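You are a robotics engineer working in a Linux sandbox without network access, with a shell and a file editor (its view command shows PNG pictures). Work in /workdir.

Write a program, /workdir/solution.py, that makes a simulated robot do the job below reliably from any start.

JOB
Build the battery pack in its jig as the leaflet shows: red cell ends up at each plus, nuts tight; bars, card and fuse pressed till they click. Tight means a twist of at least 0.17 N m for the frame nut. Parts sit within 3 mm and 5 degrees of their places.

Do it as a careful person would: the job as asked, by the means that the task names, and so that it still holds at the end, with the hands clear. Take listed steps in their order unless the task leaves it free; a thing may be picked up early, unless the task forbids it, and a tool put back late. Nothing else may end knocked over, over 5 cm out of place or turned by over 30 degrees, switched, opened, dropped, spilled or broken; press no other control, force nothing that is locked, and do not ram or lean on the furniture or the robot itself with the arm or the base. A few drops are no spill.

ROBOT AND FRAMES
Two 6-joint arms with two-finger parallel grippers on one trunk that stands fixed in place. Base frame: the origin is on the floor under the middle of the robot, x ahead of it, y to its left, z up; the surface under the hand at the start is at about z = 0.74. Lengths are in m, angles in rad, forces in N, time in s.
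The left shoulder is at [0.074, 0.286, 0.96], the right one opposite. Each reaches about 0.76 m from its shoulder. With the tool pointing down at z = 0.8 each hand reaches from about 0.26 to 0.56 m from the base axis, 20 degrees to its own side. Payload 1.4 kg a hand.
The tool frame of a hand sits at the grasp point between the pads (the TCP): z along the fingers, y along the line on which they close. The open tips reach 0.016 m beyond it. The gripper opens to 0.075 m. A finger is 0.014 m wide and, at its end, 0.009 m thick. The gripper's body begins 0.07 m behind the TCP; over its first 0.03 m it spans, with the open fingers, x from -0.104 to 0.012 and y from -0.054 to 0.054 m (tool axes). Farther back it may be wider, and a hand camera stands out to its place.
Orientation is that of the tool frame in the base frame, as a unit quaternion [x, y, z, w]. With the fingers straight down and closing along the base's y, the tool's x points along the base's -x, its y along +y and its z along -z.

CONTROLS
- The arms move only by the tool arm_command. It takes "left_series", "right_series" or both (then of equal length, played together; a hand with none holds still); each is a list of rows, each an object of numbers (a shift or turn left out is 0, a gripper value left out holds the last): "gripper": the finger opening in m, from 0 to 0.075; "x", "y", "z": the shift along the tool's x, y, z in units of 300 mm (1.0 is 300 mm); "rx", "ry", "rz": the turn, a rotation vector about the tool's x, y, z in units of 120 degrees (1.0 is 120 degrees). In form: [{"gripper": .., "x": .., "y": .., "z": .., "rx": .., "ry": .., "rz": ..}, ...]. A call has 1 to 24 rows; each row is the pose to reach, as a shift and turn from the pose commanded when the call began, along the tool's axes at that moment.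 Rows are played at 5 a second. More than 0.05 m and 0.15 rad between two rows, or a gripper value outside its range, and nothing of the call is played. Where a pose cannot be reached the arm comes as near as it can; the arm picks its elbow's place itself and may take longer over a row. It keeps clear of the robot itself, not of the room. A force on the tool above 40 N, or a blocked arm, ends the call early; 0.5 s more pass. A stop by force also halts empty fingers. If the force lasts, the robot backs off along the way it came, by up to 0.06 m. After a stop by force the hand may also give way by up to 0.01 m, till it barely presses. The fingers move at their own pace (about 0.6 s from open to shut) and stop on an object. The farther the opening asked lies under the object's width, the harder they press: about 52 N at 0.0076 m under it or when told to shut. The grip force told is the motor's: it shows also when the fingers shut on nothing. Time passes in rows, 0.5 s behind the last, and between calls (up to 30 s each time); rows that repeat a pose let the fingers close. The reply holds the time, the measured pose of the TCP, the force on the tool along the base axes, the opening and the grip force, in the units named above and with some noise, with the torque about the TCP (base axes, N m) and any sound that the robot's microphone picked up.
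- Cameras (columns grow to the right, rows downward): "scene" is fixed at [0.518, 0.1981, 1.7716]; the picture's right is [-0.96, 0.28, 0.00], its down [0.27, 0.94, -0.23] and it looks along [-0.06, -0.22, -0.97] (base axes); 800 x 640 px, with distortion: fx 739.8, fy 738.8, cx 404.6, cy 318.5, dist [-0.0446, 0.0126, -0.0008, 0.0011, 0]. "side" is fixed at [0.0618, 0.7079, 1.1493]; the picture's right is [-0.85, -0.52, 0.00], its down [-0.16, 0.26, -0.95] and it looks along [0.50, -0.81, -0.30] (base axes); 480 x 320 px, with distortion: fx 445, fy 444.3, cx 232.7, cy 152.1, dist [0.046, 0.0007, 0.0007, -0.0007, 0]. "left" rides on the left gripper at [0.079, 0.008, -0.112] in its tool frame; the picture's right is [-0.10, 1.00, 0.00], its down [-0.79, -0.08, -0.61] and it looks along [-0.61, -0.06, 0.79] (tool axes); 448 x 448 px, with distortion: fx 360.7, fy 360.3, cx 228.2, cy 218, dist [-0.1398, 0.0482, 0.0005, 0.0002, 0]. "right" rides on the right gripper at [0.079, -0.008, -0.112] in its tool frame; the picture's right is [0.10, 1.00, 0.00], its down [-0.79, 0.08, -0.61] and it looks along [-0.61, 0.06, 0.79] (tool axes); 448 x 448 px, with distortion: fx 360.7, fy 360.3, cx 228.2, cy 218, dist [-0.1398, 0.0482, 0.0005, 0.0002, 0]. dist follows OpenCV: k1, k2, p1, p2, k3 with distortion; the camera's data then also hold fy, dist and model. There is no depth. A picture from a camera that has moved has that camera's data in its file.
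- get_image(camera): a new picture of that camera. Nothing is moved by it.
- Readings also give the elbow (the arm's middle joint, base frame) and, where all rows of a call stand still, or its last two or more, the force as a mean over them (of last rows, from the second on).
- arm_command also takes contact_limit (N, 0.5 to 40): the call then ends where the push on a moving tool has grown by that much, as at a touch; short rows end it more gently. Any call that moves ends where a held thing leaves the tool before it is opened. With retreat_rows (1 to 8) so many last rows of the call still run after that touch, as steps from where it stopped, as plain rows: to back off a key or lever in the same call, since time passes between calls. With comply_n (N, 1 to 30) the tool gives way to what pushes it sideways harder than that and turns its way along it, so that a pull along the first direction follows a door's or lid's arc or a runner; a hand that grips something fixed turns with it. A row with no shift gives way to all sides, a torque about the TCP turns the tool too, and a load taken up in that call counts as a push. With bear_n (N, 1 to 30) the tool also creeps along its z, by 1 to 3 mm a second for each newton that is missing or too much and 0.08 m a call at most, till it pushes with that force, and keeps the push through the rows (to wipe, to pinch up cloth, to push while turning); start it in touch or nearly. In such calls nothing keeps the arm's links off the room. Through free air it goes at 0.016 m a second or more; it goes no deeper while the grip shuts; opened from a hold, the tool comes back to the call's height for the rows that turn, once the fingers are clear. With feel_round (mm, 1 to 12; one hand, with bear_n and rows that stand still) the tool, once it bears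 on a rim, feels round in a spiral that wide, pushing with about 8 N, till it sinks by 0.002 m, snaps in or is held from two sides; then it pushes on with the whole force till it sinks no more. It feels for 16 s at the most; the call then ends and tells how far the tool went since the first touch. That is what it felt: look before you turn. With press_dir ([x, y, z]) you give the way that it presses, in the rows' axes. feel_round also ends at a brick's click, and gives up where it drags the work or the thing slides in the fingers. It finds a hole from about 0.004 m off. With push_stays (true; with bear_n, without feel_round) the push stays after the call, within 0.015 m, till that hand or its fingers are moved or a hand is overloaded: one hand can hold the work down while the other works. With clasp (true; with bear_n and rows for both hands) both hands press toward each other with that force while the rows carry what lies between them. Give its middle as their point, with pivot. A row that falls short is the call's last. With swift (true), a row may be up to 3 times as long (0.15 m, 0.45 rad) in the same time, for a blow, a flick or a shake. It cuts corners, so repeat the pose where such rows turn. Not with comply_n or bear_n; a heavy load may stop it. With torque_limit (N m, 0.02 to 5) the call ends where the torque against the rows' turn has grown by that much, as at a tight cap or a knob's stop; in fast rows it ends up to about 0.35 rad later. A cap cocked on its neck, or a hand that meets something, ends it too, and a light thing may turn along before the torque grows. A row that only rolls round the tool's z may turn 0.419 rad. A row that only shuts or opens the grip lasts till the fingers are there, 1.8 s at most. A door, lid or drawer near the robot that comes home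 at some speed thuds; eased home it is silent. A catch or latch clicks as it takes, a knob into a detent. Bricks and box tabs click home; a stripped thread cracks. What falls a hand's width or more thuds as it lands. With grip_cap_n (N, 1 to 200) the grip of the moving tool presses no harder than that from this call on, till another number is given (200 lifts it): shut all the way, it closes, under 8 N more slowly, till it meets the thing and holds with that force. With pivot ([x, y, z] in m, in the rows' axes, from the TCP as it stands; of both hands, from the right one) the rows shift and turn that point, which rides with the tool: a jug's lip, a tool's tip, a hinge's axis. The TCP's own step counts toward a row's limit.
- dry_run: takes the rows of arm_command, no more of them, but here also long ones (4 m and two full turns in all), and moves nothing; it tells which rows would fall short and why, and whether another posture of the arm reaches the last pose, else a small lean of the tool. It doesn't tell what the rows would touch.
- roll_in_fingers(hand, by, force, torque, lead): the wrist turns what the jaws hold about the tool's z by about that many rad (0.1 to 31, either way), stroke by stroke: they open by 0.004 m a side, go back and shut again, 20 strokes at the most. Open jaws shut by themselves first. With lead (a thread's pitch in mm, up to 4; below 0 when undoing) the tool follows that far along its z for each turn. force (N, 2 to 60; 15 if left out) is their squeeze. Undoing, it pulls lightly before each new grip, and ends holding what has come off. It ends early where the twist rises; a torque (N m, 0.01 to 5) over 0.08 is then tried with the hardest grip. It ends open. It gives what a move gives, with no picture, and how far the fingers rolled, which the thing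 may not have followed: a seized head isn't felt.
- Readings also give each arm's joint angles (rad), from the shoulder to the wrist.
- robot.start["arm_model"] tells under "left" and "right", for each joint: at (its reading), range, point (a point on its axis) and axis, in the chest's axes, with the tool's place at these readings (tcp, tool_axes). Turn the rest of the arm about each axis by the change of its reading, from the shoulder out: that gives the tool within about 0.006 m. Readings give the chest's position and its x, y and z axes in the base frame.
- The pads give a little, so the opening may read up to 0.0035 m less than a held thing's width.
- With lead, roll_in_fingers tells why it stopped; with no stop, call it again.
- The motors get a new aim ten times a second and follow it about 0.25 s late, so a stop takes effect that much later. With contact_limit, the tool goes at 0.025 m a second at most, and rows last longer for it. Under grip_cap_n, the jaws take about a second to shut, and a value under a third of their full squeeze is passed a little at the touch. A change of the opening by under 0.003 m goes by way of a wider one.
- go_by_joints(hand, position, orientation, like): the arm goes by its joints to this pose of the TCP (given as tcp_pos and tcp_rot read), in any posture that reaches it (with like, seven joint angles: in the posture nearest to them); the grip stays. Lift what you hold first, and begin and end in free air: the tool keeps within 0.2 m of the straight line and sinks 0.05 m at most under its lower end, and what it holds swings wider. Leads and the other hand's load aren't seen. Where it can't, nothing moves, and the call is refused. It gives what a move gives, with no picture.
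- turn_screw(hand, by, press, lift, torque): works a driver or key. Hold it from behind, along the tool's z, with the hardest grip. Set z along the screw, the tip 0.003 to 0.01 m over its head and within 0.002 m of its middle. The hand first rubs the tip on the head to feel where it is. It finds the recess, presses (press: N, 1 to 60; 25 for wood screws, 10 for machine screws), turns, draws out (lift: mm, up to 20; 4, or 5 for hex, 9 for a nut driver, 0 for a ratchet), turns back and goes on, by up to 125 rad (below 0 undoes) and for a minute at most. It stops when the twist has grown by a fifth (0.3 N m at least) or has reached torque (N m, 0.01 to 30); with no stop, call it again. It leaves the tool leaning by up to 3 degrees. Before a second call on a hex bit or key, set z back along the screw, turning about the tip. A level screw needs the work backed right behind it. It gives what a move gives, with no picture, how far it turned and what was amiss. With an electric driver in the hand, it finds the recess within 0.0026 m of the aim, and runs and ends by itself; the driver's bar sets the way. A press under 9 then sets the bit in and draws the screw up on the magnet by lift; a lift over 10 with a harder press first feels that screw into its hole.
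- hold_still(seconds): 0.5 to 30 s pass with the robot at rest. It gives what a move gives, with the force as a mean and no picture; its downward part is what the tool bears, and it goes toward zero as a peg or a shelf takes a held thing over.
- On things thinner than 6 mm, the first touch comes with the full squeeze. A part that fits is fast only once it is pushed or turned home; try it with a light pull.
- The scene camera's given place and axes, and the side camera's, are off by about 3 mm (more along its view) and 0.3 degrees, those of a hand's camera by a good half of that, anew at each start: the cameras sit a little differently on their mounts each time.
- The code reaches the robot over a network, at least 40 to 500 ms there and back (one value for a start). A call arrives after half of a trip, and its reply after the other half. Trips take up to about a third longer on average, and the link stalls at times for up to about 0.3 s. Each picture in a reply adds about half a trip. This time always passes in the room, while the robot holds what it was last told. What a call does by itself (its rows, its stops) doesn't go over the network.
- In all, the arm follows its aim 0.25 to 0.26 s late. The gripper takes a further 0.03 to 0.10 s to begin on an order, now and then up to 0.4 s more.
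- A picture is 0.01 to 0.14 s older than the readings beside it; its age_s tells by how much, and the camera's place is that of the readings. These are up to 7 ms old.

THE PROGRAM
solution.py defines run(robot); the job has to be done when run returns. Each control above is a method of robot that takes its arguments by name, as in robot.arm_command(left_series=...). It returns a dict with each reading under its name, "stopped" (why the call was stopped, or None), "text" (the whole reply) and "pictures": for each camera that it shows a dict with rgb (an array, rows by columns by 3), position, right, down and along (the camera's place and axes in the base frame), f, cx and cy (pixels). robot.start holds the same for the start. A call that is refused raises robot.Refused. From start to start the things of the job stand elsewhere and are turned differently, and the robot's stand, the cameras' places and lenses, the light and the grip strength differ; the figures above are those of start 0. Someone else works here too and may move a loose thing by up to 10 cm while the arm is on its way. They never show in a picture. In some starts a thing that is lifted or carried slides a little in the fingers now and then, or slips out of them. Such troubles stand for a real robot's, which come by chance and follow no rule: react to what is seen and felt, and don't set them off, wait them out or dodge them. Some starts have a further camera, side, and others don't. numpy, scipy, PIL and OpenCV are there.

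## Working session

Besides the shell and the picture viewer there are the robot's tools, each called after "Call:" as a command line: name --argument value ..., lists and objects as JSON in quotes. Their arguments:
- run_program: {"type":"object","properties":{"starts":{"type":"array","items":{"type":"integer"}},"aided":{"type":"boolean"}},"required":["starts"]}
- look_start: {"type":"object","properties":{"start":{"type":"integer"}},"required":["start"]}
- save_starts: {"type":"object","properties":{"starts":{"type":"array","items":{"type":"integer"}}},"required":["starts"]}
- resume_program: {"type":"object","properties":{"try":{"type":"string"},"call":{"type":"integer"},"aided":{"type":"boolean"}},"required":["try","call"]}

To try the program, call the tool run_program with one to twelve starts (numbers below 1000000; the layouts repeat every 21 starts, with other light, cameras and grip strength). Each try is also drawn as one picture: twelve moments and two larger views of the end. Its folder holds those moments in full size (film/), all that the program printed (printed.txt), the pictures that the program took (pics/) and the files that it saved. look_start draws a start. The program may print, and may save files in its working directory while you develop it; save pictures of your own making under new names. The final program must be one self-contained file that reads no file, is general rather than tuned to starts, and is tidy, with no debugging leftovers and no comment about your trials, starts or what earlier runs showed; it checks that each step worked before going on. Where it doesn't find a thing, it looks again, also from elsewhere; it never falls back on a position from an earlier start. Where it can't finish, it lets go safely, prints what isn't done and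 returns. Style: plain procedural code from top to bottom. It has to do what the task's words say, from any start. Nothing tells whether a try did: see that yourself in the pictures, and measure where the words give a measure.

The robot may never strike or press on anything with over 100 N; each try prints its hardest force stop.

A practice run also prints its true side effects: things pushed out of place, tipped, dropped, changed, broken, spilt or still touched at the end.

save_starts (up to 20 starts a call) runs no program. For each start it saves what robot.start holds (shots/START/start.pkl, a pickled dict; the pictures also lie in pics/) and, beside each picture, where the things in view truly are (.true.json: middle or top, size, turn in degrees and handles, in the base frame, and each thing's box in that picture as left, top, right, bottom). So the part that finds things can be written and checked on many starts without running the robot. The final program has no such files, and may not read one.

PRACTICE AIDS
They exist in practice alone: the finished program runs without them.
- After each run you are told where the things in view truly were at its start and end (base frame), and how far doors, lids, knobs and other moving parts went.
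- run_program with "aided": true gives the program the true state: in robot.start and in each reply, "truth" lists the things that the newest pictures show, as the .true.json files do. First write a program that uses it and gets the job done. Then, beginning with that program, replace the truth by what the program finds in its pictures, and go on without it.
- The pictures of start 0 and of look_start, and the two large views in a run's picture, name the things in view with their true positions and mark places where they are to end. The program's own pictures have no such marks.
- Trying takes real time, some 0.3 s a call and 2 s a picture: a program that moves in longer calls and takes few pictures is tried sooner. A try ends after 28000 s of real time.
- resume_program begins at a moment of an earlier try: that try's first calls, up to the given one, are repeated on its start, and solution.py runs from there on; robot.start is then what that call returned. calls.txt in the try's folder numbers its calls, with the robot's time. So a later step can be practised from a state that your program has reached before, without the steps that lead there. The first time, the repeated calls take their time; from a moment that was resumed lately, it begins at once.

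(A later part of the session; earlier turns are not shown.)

View /workdir/v/b.png

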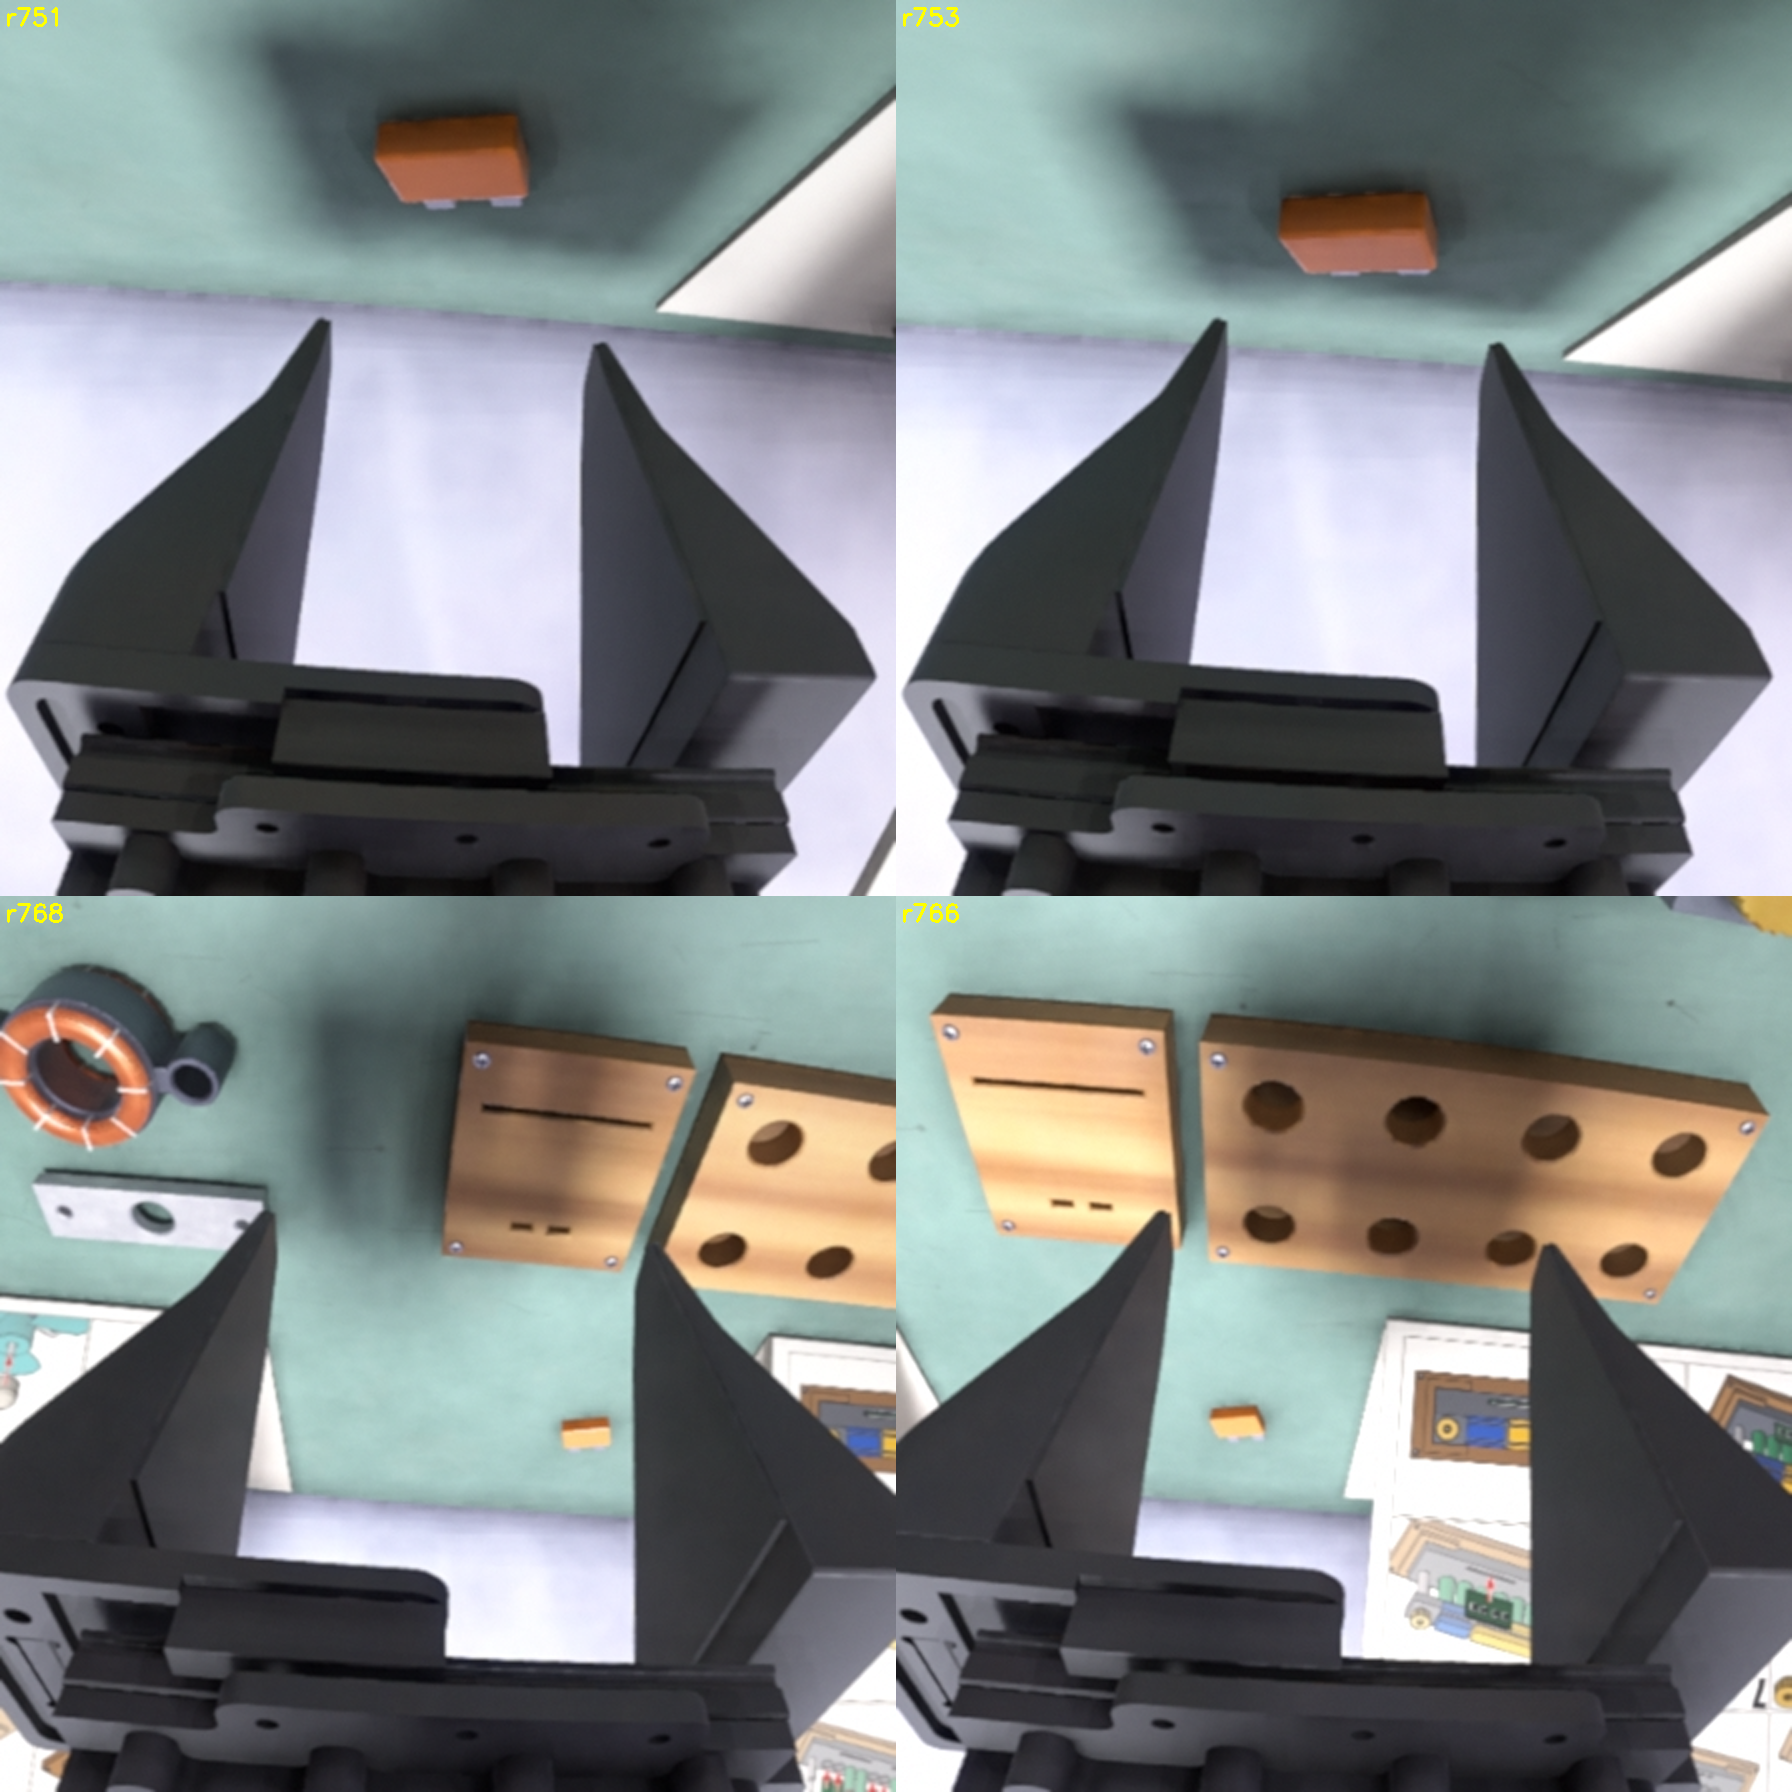

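View /workdir/v/c.png

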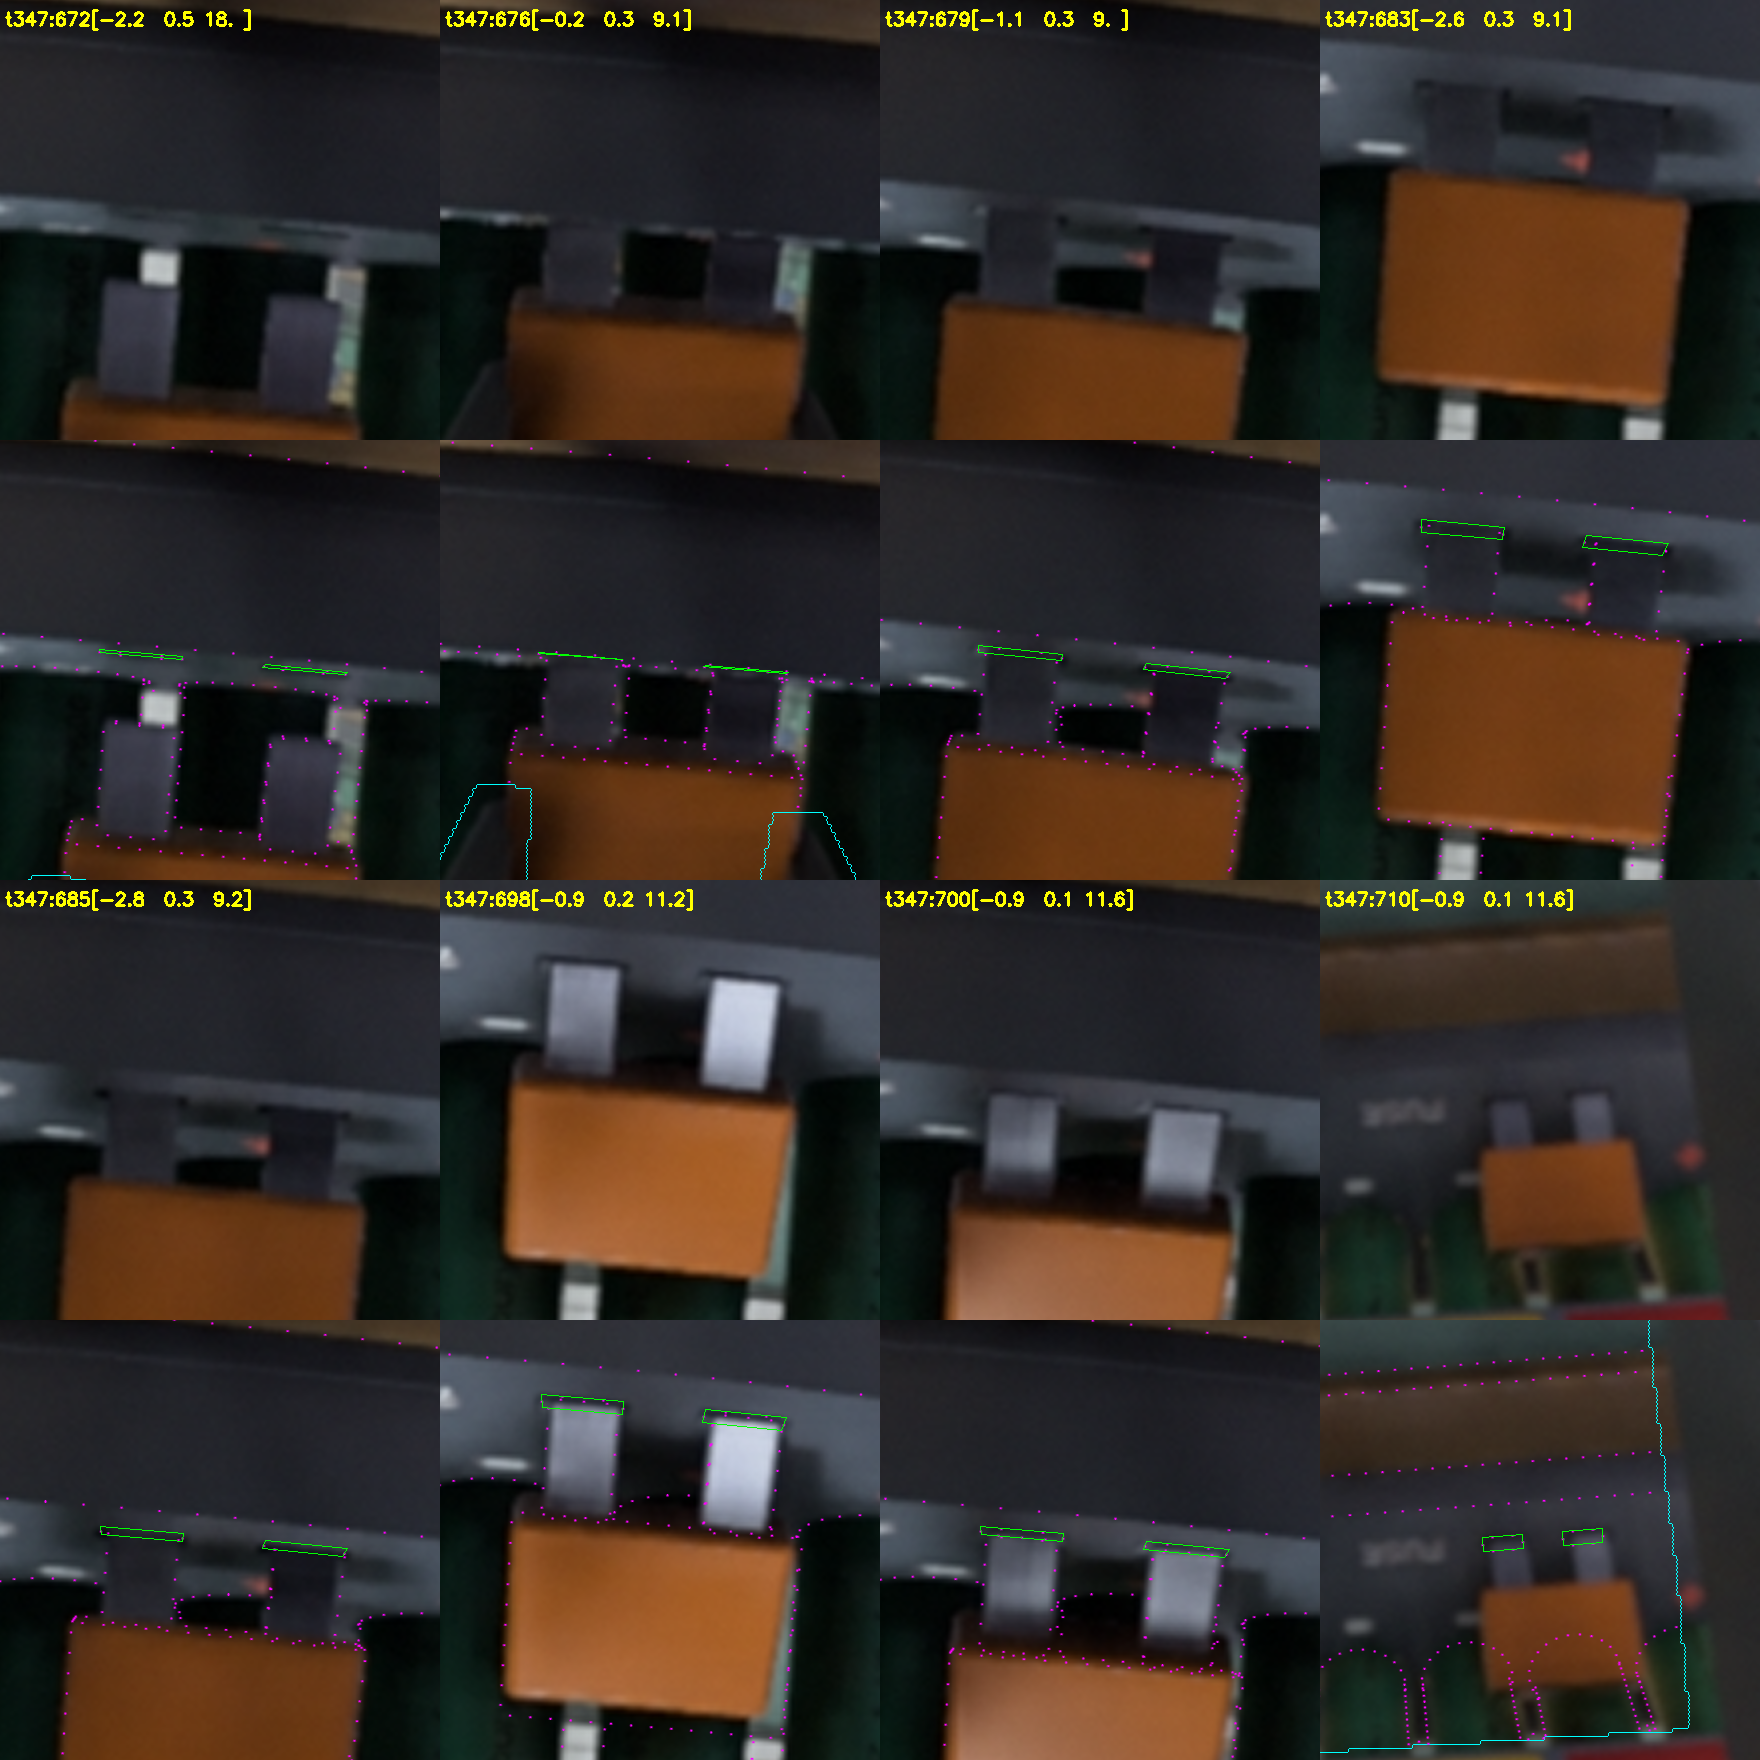

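View /workdir/v/a.png

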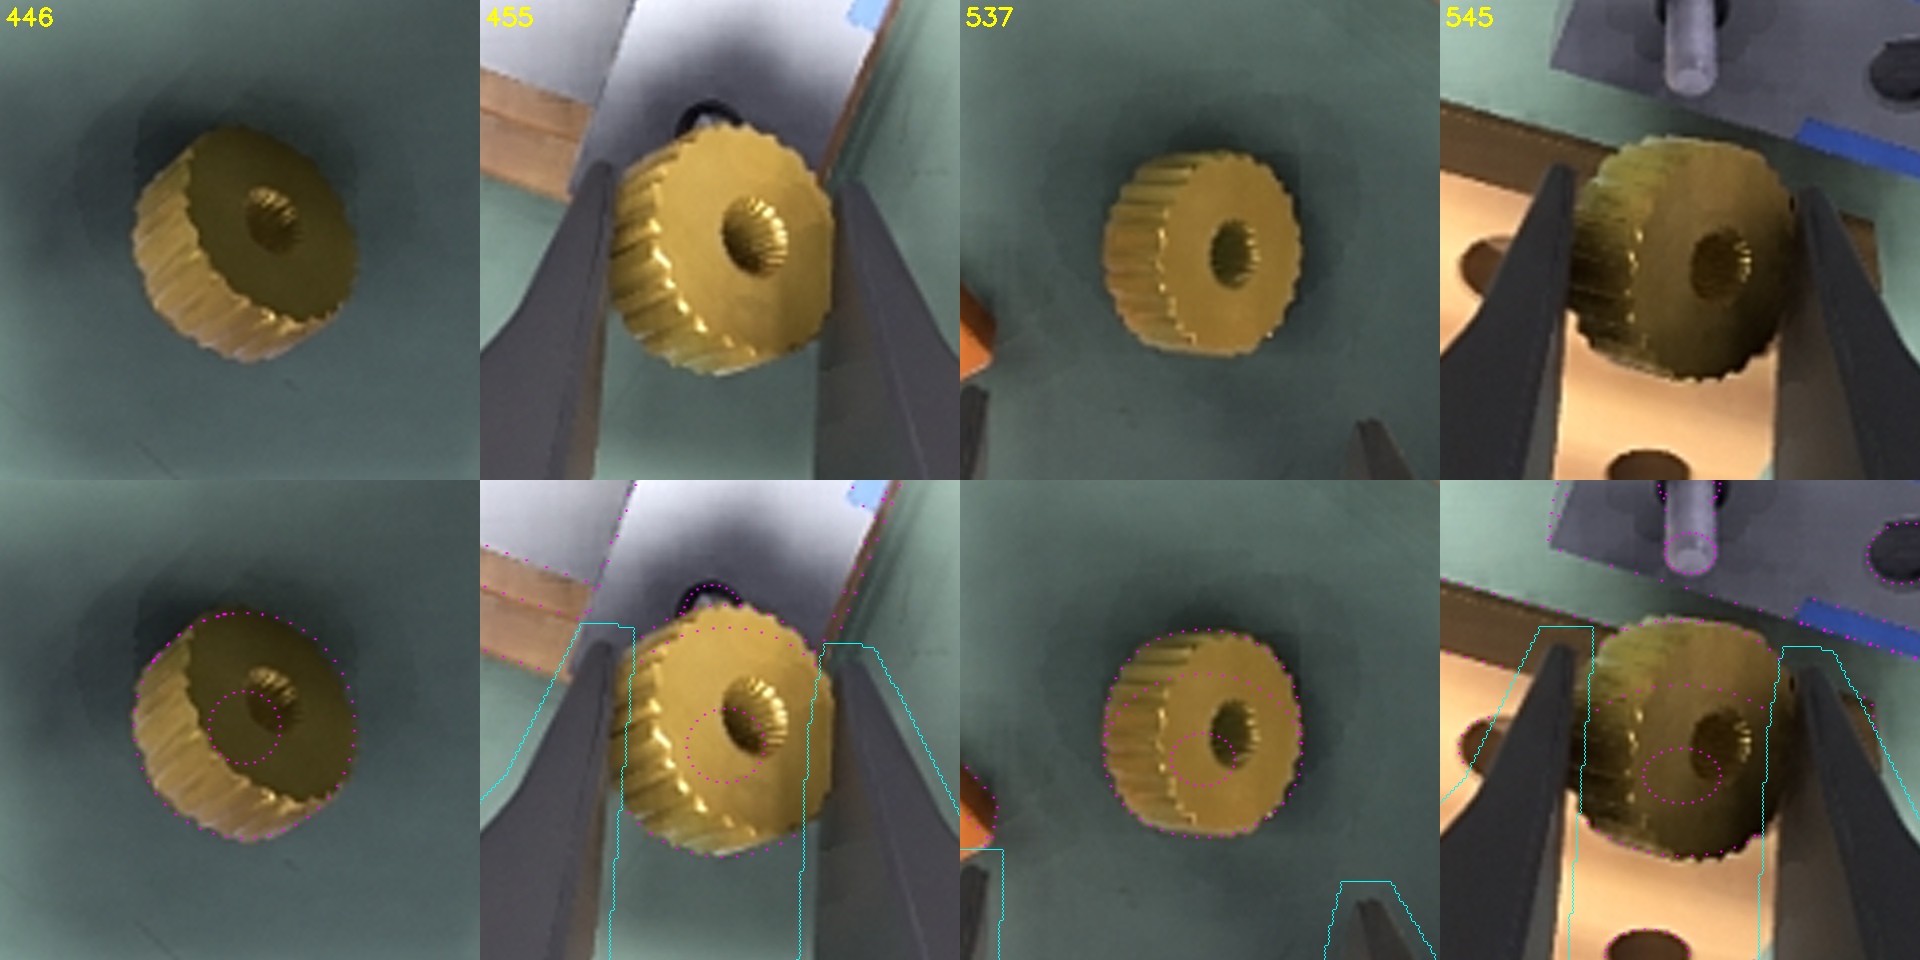

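```bash
cd /workdir && cat src/e_find.py src/i_look.py
```

```text
# ---------------------------------------------------------------- following the parts

def verdict(result):
    """True if a fit shows its part, False if the part is clearly not there, None if it cannot tell."""
    if result is None:
        return None
    if result.support > 0.4 and result.colour > 0.25 and result.quality > 0.8:
        return True
    return False if result.share > 0.4 and (result.quality < 0.6 or result.support < 0.35) else None


def picture_floor(shot, thing):
    """What one picture cannot tell about a part, however many edges agree: its distance most of all,
    and its tilt where it is flat and seen face on."""
    ray = apply(np.linalg.inv(where(thing)), where(shot.camera)[:3, 3]) - thing.shape.middle
    pixel, along = length(ray) / shot.focus[0], ray / length(ray)
    root = np.zeros((6, 10))
    root[:, :6] = np.diag(pixel * np.repeat([0.2, 0.3 / thing.shape.radius], 3))
    root[:3, 6] = ray * 0.3 * pixel / thing.shape.radius
    root[3:, 7:] = (np.eye(3) - np.outer(along, along)) * 1.5 * pixel / np.ptp(np.vstack(thing.shape.corners) @ along)
    root = adjoint(pose(thing.shape.middle)) @ root
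    return root @ root.T


def fit_part(shot, thing):
    """Fits one part, if enough of it is in sight; of a long one, a small share is enough."""
    slope, floor = relative_slope(thing, shot.camera), picture_floor(shot, thing)
    result = fit(shot, placed([thing]), placed(known(thing)), slope @ world.spread @ slope.T + floor)
    if result is None or result.share < min(0.15, 9 / thing.shape.radius):
        return None
    result.slope, result.floor = slope, floor
    return result


def track(shot, thing):
    """Fits one part and, if it is seen, takes the fit in."""
    result = thing.result = fit_part(shot, thing)
    if verdict(result):
        correct(result.slope, result.motion, result.floor, result.weight)
    return verdict(result)


def calibrate_camera(shot, arm):
    """Finds where a hand's camera sits from the outline of the fingers."""
    edges = np.array([np.r_[start + part * (end - start), (end - start) * 1.5 / length(end - start)]
                      for side in BOTH for line in [(FINGER_OUTLINE + (0, arm.gap / 2, 0)) * (1, side, 1)]
                      for start, end in zip(line, line[1:]) for part in evenly(0, 1, 1.5 / length(end - start))])
    slope, floor = relative_slope(arm, arm.camera), np.diag([0.2, 0.2, 0.4, 0.002, 0.002, 0.002]) ** 2
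    view, prior = np.linalg.inv(arm.camera.local), slope @ world.spread @ slope.T + floor
    motion = rough_search(shot, view, Record(edges=edges, probes=np.zeros((0, 3)), colours=np.zeros(0)), prior)
    motion, weight, support = fine_search(shot, view, edges, prior, motion)
    if support > 0.5:
        correct(slope, motion, floor, weight)
        shot.mask = robot_mask(shot)


def align(shot):
    """Finds roughly where the camera is, if that is in doubt, from all that stands on the table."""
    things = [thing for thing in known() if thing.parent.kind != "arm"]
    if not things:
        return
    slope, floor = relative_slope(things[0], shot.camera), np.diag(np.repeat([1.5, 0.006], 3) ** 2)
    prior = slope @ world.spread @ slope.T
    result = fit(shot, placed(things), [], prior + floor) if np.trace(prior[:3, :3]) > 4 ** 2 else None
    if result is not None and result.support > 0.35:
        correct(slope, result.motion, floor, result.weight)


# ---------------------------------------------------------------- the table from above

CELL = 2
MAP_X, MAP_Y = np.arange(100, 950, CELL), np.arange(-650, 650, CELL)


def map_index(points):
    """The row and column of the table's maps at these points."""
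    return (points[..., :2] - np.float32((MAP_X[0], MAP_Y[0]))) / CELL


def table_level():
    return world.table.local[2, 3]


def plan_view(shot, height):
    """For each cell of the maps, the pixel that shows it if it lies so high above the table."""
    points = lattice(MAP_X, MAP_Y, [table_level() + height]).reshape(len(MAP_X), len(MAP_Y), 3)
    local = apply(np.linalg.inv(where(shot.camera)), points)
    return np.where((length(local[..., :2]) < 1.1 * local[..., 2])[..., None], project(shot, local), -9)


def silhouettes(shot, things, margin):
    mask = np.zeros_like(shot.mask)
    view = np.linalg.inv(where(shot.camera))
    for shape, place in placed(things):
        for corners in shape.corners:
            local = apply(view @ place, corners)
            if (length(local[:, :2]) < 1.2 * local[:, 2]).any():
                fill(mask, project(shot, local))
    return cv2.dilate(mask, np.ones((2 * margin + 1,) * 2, np.uint8))


def survey_table(shot):
    """Maps the table top, and the heights of what stands on it and is not a part of the job."""
    pixels = plan_view(shot, 0)
    in_view = sample(shot.mask, pixels, 1) == 0
    bare = in_view & (length(blur(sample(shot.tint, pixels), 1) - tint_of(TABLE_RGB)) < 0.075)
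    square = np.ones((3, 3), np.uint8)
    bare = cv2.morphologyEx(np.uint8(bare), cv2.MORPH_OPEN, square)
    if world.top is None:
        _, labels, sizes, _ = cv2.connectedComponentsWithStats(bare)
        world.top = np.zeros_like(bare)
        for label in np.flatnonzero(sizes[1:, 4] > 0.1 * sizes[1:, 4].max()) + 1:
            world.top[labels == label] = 1
        fill(world.top, np.argwhere(world.top)[:, ::-1])
    behind = np.cumsum(cv2.erode(world.top, square, iterations=10), 0) > 0
    strange = behind & in_view & (bare == 0) & (sample(silhouettes(shot, known(), 3), pixels) == 0)
    _, labels, sizes, _ = cv2.connectedComponentsWithStats(cv2.morphologyEx(np.uint8(strange), cv2.MORPH_OPEN, square))
    large = np.uint8((labels > 0) & (sizes[labels, 4] * CELL ** 2 > 15000))
    large = cv2.morphologyEx(large, cv2.MORPH_OPEN, square, iterations=10)
    shadow = cv2.morphologyEx(np.maximum.accumulate(large, 0), cv2.MORPH_CLOSE, np.ones((1, 31), np.uint8))
    ramp = LEAFLET_SLOPE * CELL * np.cumsum(shadow, 0)
    heights = np.maximum(ramp, np.where((labels > 0) & (shadow == 0), STRANGER_HEIGHT, 0))
    world.strangers = np.float32(np.where(in_view, heights, np.maximum(ramp, world.strangers)))
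    world.leaflets = cv2.morphologyEx(large, cv2.MORPH_OPEN, square, iterations=15) | (ramp > 80)


LEAFLET_SLOPE = 1.9
STRANGER_HEIGHT = 70


def height_map(things):
    """How high these parts reach above the table, cell by cell."""
    heights = np.zeros((len(MAP_X), len(MAP_Y)), np.float32)
    blocks = [apply(place, corners) for shape, place in placed(things) for corners in shape.corners]
    for block in sorted(blocks, key=lambda corners: corners[:, 2].max()):
        fill(heights, map_index(block)[:, ::-1], float(block[:, 2].max() - table_level()))
    return heights


def map_cells(points):
    cells = np.int32(map_index(points) + 0.5)
    return np.clip(cells[..., 0], 0, len(MAP_X) - 1), np.clip(cells[..., 1], 0, len(MAP_Y) - 1)


# ---------------------------------------------------------------- finding a part anew

ON_END, ON_BACK, ON_FACE, ON_HEAD = (0, 0, 0), (0, 90, 0), (0, -90, 0), (180, 0, 0)
FIXED, THIN_PARTS = ("jig", "cell rack", "card rack"), ("card", "fuse")
# The ways in which each kind may lie, the usual one first.
RESTS = {kind: [ON_END] for kind in SOLIDS} | {"fuse": [ON_BACK], "card": [ON_BACK, ON_FACE]}
RESTS |= {kind: [ON_END, ON_BACK] for kind in SOLIDS if kind.endswith("cell")}
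RESTS |= {kind: [ON_END, ON_BACK, ON_HEAD, (0, 40, 0)] for kind in SOLIDS if kind.endswith("bar")}
RESTS["nut"] = [ON_END, ON_BACK, ON_HEAD, (0, 50, 0)]
RESTS["frame"] = [ON_END, ON_BACK, ON_FACE]


def is_ground(thing):
    """Tells if other parts may have come to lie on this one."""
    return thing.kind in FIXED or thing.parent.kind == "jig"


def resting(shape, turn):
    """The pose of a part that is turned so (in degrees), with its middle over the origin and lying on z = 0."""
    place = pose(turn=np.array(turn) * DEG)
    low = min(apply(place, corners)[:, 2].min() for corners in shape.corners)
    return pose((*-apply(place, shape.middle)[:2], -low)) @ place


def stencil(shape, rest):
    """A part from straight above: its level, its edges and colours at about that level, and a ring round it."""
    eye = np.array([0.0, 0.0, 1e5])
    edges = facing_edges(shape, rest, eye)
    edges = edges[~is_hidden(eye, edges[:, :3], [(shape, rest)]) & (length(edges[:, 3:5]) > 0.1)]
    level = np.median(edges[:, 2])
    probes = apply(rest, shape.probes[:, :3])
    upward = (shape.probes[:, 3:] @ rest[2, :3] > 0.4) & (np.abs(probes[:, 2] - level) < 9)
    upward &= ~is_hidden(eye, probes, [(shape, rest)])
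    hull = cv2.convexHull(np.float32(apply(rest, np.vstack(shape.corners))[:, :2]))
    around = lattice(*[np.arange(low - 7, high + 7, 2.0) for low, high in zip(hull.min(0)[0], hull.max(0)[0])])
    ring = around[[2.5 < -cv2.pointPolygonTest(hull, tuple(point), True) < 7 for point in around]]
    return level, edges[np.abs(edges[:, 2] - level) < 4], probes[upward, :2], shape.colours[upward], ring


def stencil_score(image, points, weights):
    """The weighted sum of the image at these points round each cell."""
    cells = np.int32(np.round(points / CELL))
    half = np.abs(cells).max(0)
    kernel = np.zeros(2 * half + 1, np.float32)
    np.add.at(kernel, tuple((cells + half).T), weights)
    return cv2.filter2D(image, -1, kernel, borderType=cv2.BORDER_CONSTANT)


def likely_places(shot, thing, rest, count):
    """The poses in which a part that rests so is most like what the picture shows."""
    level, edges, probes, colours, ring = stencil(thing.shape, rest)
    pixels = plan_view(shot, level)
    # A part that went astray may lie on top of any other.
    taken = silhouettes(shot, [other for other in known(thing) if other.kind == thing.kind
                               or not thing.not_at and (not is_ground(other) or thing.kind in FIXED)], 0)
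    free = sample(shot.mask | taken, pixels, 1) == 0
    allowed = free & (cv2.dilate(world.top, np.ones((9, 9), np.uint8)) > 0) & (world.leaflets == 0) & (MAP_X < 720)[:, None]
    if not allowed.any():
        return []
    window = tuple(slice(max(0, k.min() - 20), k.max() + 20) for k in np.nonzero(allowed))
    pixels, free, allowed = pixels[window], free[window], allowed[window]
    field = [blur(layer * free, 0.8) for layer in cv2.split(edge_field(sample(shot.rgb, pixels)))]
    maps = {colour: sample(colour_map(shot, colour), pixels) * free for colour in set(colours)}
    main = np.bincount(colours, minlength=1).argmax()
    span = np.pi / 2 if thing.kind in FIXED else np.pi
    yaws = [0] if is_round(thing.kind) and abs(rest[2, 2]) > 0.9 else evenly(-span, span, max(6 / thing.shape.radius, 6 * DEG))
    best, best_yaw = np.full(free.shape, -1, np.float32), np.zeros(free.shape)
    for yaw in yaws:
        turn = pose(turn=(0, 0, yaw))[:2, :2].T
        size, angle = length(edges[:, 3:5]), 2 * (np.arctan2(edges[:, 4], edges[:, 3]) + yaw)
        score = sum(stencil_score(layer, edges[:, :2] @ turn, wave * size / size.sum())
                    for layer, wave in zip(field, (np.cos(angle), -np.sin(angle))))
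        for colour, image in maps.items():
            points = probes[colours == colour]
            weights = np.full(len(points), (0.25 + 0.25 * (colour == main) * len(maps)) / len(points) / len(maps))
            if colour == main:
                points, weights = np.vstack([points, ring]), np.r_[weights, np.full(len(ring), -0.3 / len(ring))]
            score += stencil_score(image, points @ turn, weights)
        best_yaw[score > best] = yaw
        best = np.maximum(best, score)
    best[~allowed] = -1
    places = []
    for _ in range(count):
        row, column = np.unravel_index(best.argmax(), best.shape)
        at = (MAP_X[window[0]][row], MAP_Y[window[1]][column], table_level())
        places.append((pose(at, (0, 0, best_yaw[row, column])) @ rest, level))
        cv2.circle(best, (int(column), int(row)), 6, -1, -1)
    return places


def homes_of(thing):
    """The places in the racks where such a part may stand, each with a head start for how likely it is."""
    if thing.kind.endswith("cell"):
        return [("cell rack", pose((x, y, 4)), 0.1) for x, y in RACK_HOLES]
    if thing.kind == "card":
        return [("card rack", pose((-25.5, 0, 2.8), (0, 0, yaw)) @ pose(turn=(0, 0.04, 0)), head_start)
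                for yaw, head_start in ((0, 0.3), (np.pi, 0))]
    return [("card rack", pose((x, 0, 5.9)), 0.1) for x in (29.3, -25) if thing.kind == "fuse"]


def first(kind):
    return next(thing for thing in world.things if thing.kind == kind)


def on_ground(shape, place, ground, eye):
    """Lifts and tips a pose on the table till the part lies on whatever is under it, and looks the same to the eye."""
    middle = apply(place, shape.middle)
    points = apply(place, shape.edges[:, :3])
    points -= 2 * np.sign(points - middle) * (1, 1, 0)
    sunk = ground[map_cells(points)] + table_level() - points[:, 2]
    lift, *slope = linprog((1, 0, 0), -np.c_[np.ones(len(points)), (points - middle)[:, :2]], -sunk,
                           bounds=[(0, None), (-0.7, 0.7), (-0.7, 0.7)]).x
    ray = (eye - middle) / (eye - middle)[2]
    return pose(middle + lift * ray, (slope[1], -slope[0], 0)) @ pose(-middle) @ place if lift > 1.5 else None


def guesses(shot, thing, turns):
    """Where a part may be, as (parent, pose on it, doubt, head start)."""
    if thing.found:
        yield thing.parent, thing.local, [1, 1, 0.5, 0.01, 0.01, 0.03], 0.02
    for kind, local, head_start in homes_of(thing):
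        rack = first(kind)
        if rack.found and all(length(offset(where(rack) @ local, where(other))[:3]) > 8 for other in known(thing, rack)):
            yield rack, local, [0.8, 0.8, 0.3, 0.02, 0.03, 0.02], head_start
    for seat in world.seats:
        if seat.part is thing:
            yield first(seat.base), raised(seat.local, 2), [1, 1, 2, 0.02, 0.02, 0.02], 0
            for height in (4, 9) if thing.kind in THIN_PARTS else ():
                yield first(seat.base), raised(seat.local, height), [2, 2, 2.5, 0.15, 0.1, 0.02], -0.05
            for aside, turn in product((-8, 2), (ON_BACK, ON_FACE)) if thing.kind == "fuse" else ():
                fallen = raised(seat.local, seat.depth) @ pose((aside, 0, 0)) @ resting(thing.shape, turn)
                yield first(seat.base), fallen, [3, 4, 0.5, 0.02, 0.05, 0.15], 0
    eye, onto_table = where(shot.camera)[:3, 3], np.linalg.inv(where(world.table))
    ground = height_map([other for other in known(thing) if thing.not_at or is_ground(other)])
    for turn in turns:
        for place, level in likely_places(shot, thing, resting(thing.shape, turn), 8 if thing.not_at else 6):
            remote = 0.15 * (first("jig").found and abs(place[1, 3] - where(first("jig"))[1, 3]) > 420)
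            height, ray = float(ground[map_cells(apply(place, thing.shape.middle))]), eye - place[:3, 3] - (0, 0, level)
            local = onto_table @ pose(ray * height / ray[2]) @ place
            # From afar, an empty pocket is much like the end of a cell.
            if height > 0 and turn == ON_END and thing.kind.endswith("cell") and shot.camera is world.scene:
                continue
            yield world.table, local, [2, 2, 0.05, 0.001, 0.001, 0.1], -0.1 * (height > 0) - remote
            if thing.not_at:
                propped = on_ground(thing.shape, place, ground, eye)
                if propped is not None:
                    yield world.table, onto_table @ propped, [2, 2, 2, 0.06, 0.06, 0.1], -0.07 - remote
                if shot.camera is not world.scene:
                    yield world.table, raised(local, 4), [4, 4, 4, 0.12, 0.12, 0.1], -0.2 - remote


def is_possible(shot, thing):
    """A part cannot reach into another one. From afar, it is not taken to be where a near look
    missed it, and from near not where it was missed again and again."""
    points = apply(where(thing), (thing.shape.probes[:, :3] + thing.shape.middle) / 2)
    if sum(length(points.mean(0) - spot) < 12 for spot in thing.not_at) > (0 if shot.camera is world.scene else 2):
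        return False
    return all(is_inside(solid, apply(np.linalg.inv(where(other)), points), 0).mean() < 0.15
               for other in known(thing, thing.parent) for solid in other.shape.solids)


def contrast(shot, thing):
    """How much a part's patch of the picture differs from what is round it."""
    inner, near, far = (silhouettes(shot, [thing], margin) > shot.mask for margin in (0, 2, 6))
    if not inner.any() or not (far > near).any():
        return 0
    own, around = (np.median(shot.rgb[patch], 0) for patch in (inner, far > near))
    return length(own - around) / length(np.maximum(own, around))


def search(shot, thing, turns, least):
    """Looks for a part all over a picture, in each of these ways of resting. If in vain, it stays as it was."""
    before, spread, results = (thing.parent, thing.local), world.spread.copy(), []
    for parent, local, doubt, head_start in guesses(shot, thing, turns):
        settle(thing, parent, local, doubt)
        result = fit_part(shot, thing)
        if verdict(result) and result.share > 0.25:
            own = result.slope @ world.spread @ result.slope.T
            thing.local = moved(thing.local, own @ np.linalg.solve(own + result.floor, result.motion))
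            if is_possible(shot, thing):
                # Bare wood has much the same tint as the fuse, and the bare table as the card.
                faint = 2 * max(0, 0.25 - contrast(shot, thing)) if thing.kind in THIN_PARTS else 0
                results.append((result.quality + head_start - faint, parent, local, doubt, result))
    world.last = sorted(results, key=lambda entry: -entry[0])
    quality, parent, local, doubt = max(results, key=lambda entry: entry[0], default=[0] * 4)[:4]
    if quality > least:
        settle(thing, parent, max(local @ symmetries(thing.kind), key=lambda equal: np.vdot(equal[:3, :3], before[1][:3, :3])), doubt)
        thing.found = thing.seen = bool(track(shot, thing))
    else:
        (thing.parent, thing.local), world.spread = before, spread

# ---------------------------------------------------------------- looking

NUDGED = np.array([2.5, 2.5, 0.1, 0.002, 0.002, 0.08])
SLIDES = np.outer([0.05, 0.7, 3], [2, 0.1, 2, 0.004, 0.07, 0.004])
IN_PLAY = np.array([0.5, 0.5, 0.1, 0.001, 0.001, 0.003])


def is_loose(thing):
    return thing.kind not in FIXED and thing.parent.kind != "arm" and not any(seat.done and seat.part is thing for seat in world.seats)


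def slide_doubt(shot, thing):
    """How far a held part may have slid: a wider doubt counts only if the part then fits the picture clearly better."""
    before, qualities = world.spread.copy(), []
    for doubt, margin in zip(SLIDES, (0, 0.1, 0.3 if thing.width < THIN else 0.15)):
        loosen(thing, doubt, PADS)
        result = fit_part(shot, thing)
        qualities.append((result.quality if verdict(result) else 0) - margin)
        world.spread = before.copy()
    return SLIDES[np.argmax(qualities)]


def follow(shot, thing):
    """Tracks a part; one that may have moved, and is not seen in its place, is sought a little way round."""
    if thing.parent.kind == "arm":
        loosen(thing, slide_doubt(shot, thing), PADS)
    thing.seen, before = track(shot, thing), world.spread.copy()
    if thing.seen is False and is_loose(thing):
        loosen(thing, 2 * NUDGED)
        thing.seen = bool(track(shot, thing))
        world.spread = world.spread if thing.seen else before


def lose(thing):
    thing.not_at.append(apply(where(thing), thing.shape.middle))
    thing.found, thing.misses, thing.hunts = False, 0, 0
    for seat in world.seats:
        seat.done &= seat.part is not thing


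def look(arm):
    """Takes a picture with a hand's camera, and fits all that it shows."""
    picture = call("get_image", camera=arm.name)["pictures"][arm.name]
    note_pose(arm, camera_pose(picture) @ np.linalg.inv(arm.mount))
    shot = develop(picture, arm.camera)
    if arm.gap > 25 and not arm.held:
        calibrate_camera(shot, arm)
    align(shot)
    for thing in known():
        follow(shot, thing)
        ray = where(arm.camera)[:3, 3] - where(thing)[:3, 3]
        thing.misses = 0 if thing.seen else thing.misses + (thing.seen is False and ray[2] > 0.45 * length(ray))
        if thing.misses > 1 and is_loose(thing):
            lose(thing)
    return shot


def look_from_above():
    return develop(call("get_image", camera="scene")["pictures"]["scene"], world.scene)


def astray(shot):
    """The loose parts that are lost, or that a picture doesn't show in their places."""
    return [thing for thing in world.things if is_loose(thing)
            and (not thing.found or verdict(fit_part(shot, thing)) is False)]


def search_all(shot, things, ways, qualities):
    """Looks for these parts in so many of their ways of resting; the clearest finds are settled first."""
    for least in qualities:
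        for thing in things:
            if not thing.seen:
                search(shot, thing, RESTS[thing.kind][:ways], least)


def hunt():
    """Looks for lost parts with the hands' cameras, first where they were last and then all over the table."""
    lost = [thing for thing in world.things if not thing.found and thing.hunts < 2]
    views = list(lattice((290, 430, 570), np.arange(-420, 421, 140)))
    for thing in lost:
        thing.hunts, thing.seen = thing.hunts + 1, None
    while views and not all(thing.found for thing in lost):
        sought = next(thing for thing in lost if not thing.found)
        homes = homes_of(sought)
        last = sought.not_at[-1] if sought.not_at else where(first(homes[0][0] if homes else "jig"))[:3, 3]
        x, y = views.pop(length(np.array(views) - last[:2]).argmin())
        arm = world.arms[int(y < 0)]
        tool = pointing_down((0.7 * x + 50, y, table_level() + 150), 0, (x - 450) / 10 * DEG)
        if world.top[map_cells(np.array([x, y]))]:
            travel(arm, tool, 75)
            search_all(look(arm), [thing for thing in lost if not thing.found], None, [1.05])


def survey():
    """Checks the loose parts from above, and finds those that are not where they were."""
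    if not astray(look_from_above()):
        return
    for arm in world.arms:
        park(arm)
    shot = look_from_above()
    things = astray(shot)
    for thing in things:
        thing.seen = None
    search_all(shot, things, None, [1.25, 1])
    hunt()
    for arm in world.arms:
        park(arm)
    survey_table(look_from_above())


def set_up(robot):
    """Parks the arms and finds all parts in the scene camera's picture."""
    world.__dict__.update(robot=robot, state=np.zeros(STATES), spread=np.zeros((STATES, STATES)), used=0, nodes=[],
                          top=None, strangers=0, clicks=0, seats=leaflet_steps(),
                          faults=(Trouble, robot.Refused, ValueError, cv2.error))
    world.table = add_node(None, pose((0, 0, 740)), [0, 0, 10, 0, 0, 0])
    world.scene = add_node(None, camera_pose(robot.start["pictures"]["scene"]), [3, 3, 5] + [0.005] * 3, balance=None)
    world.arms = [add_arm("left", 1, robot.start), add_arm("right", -1, robot.start)]
    kinds = [*FIXED, *sorted((seat.kind for seat in world.seats), key=lambda kind: -shape_of(kind).radius)]
    world.things = [add_node(world.table, np.eye(4), np.zeros(6), kind=kind, shape=shape_of(kind), found=False,
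                             seen=None, misses=0, hunts=0, not_at=[]) for kind in kinds]
    for arm in world.arms:
        sweep(arm, np.linspace(joints_for(arm, arm.read), joints_for(arm, park_pose(arm)), 40))
    for _ in range(3):
        if not all(first(kind).found for kind in FIXED):
            find_parts(look_from_above())
    if not first("jig").found:
        hunt()
    if not first("jig").found:
        raise Trouble("the jig is not to be seen")


def find_parts(shot):
    survey_table(shot)
    world.leaflets *= 0
    search_all(shot, [thing for thing in world.things if thing.shape.radius > 60], 1, [0])
    survey_table(shot)
    search_all(shot, world.things, 1, [1.25, 1])
    survey_table(shot)


def get_bearings():
    """Lets each hand look at the table from a few sides, which tells how far off its readings are."""
    x, y, _ = where(first("jig"))[:3, 3]
    for arm in world.arms:
        for ahead, aside, height, yaw, pitch in ((0, 130, 220, -20, 0), (60, 100, 160, -80, 20), (40, 150, 140, 45, 5)):
            at = (min(x, 380) + ahead, y / 2 + arm.side * aside, table_level() + height)
            travel(arm, pointing_down(at, arm.side * yaw * DEG, pitch * DEG), 75)
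            look(arm)
```

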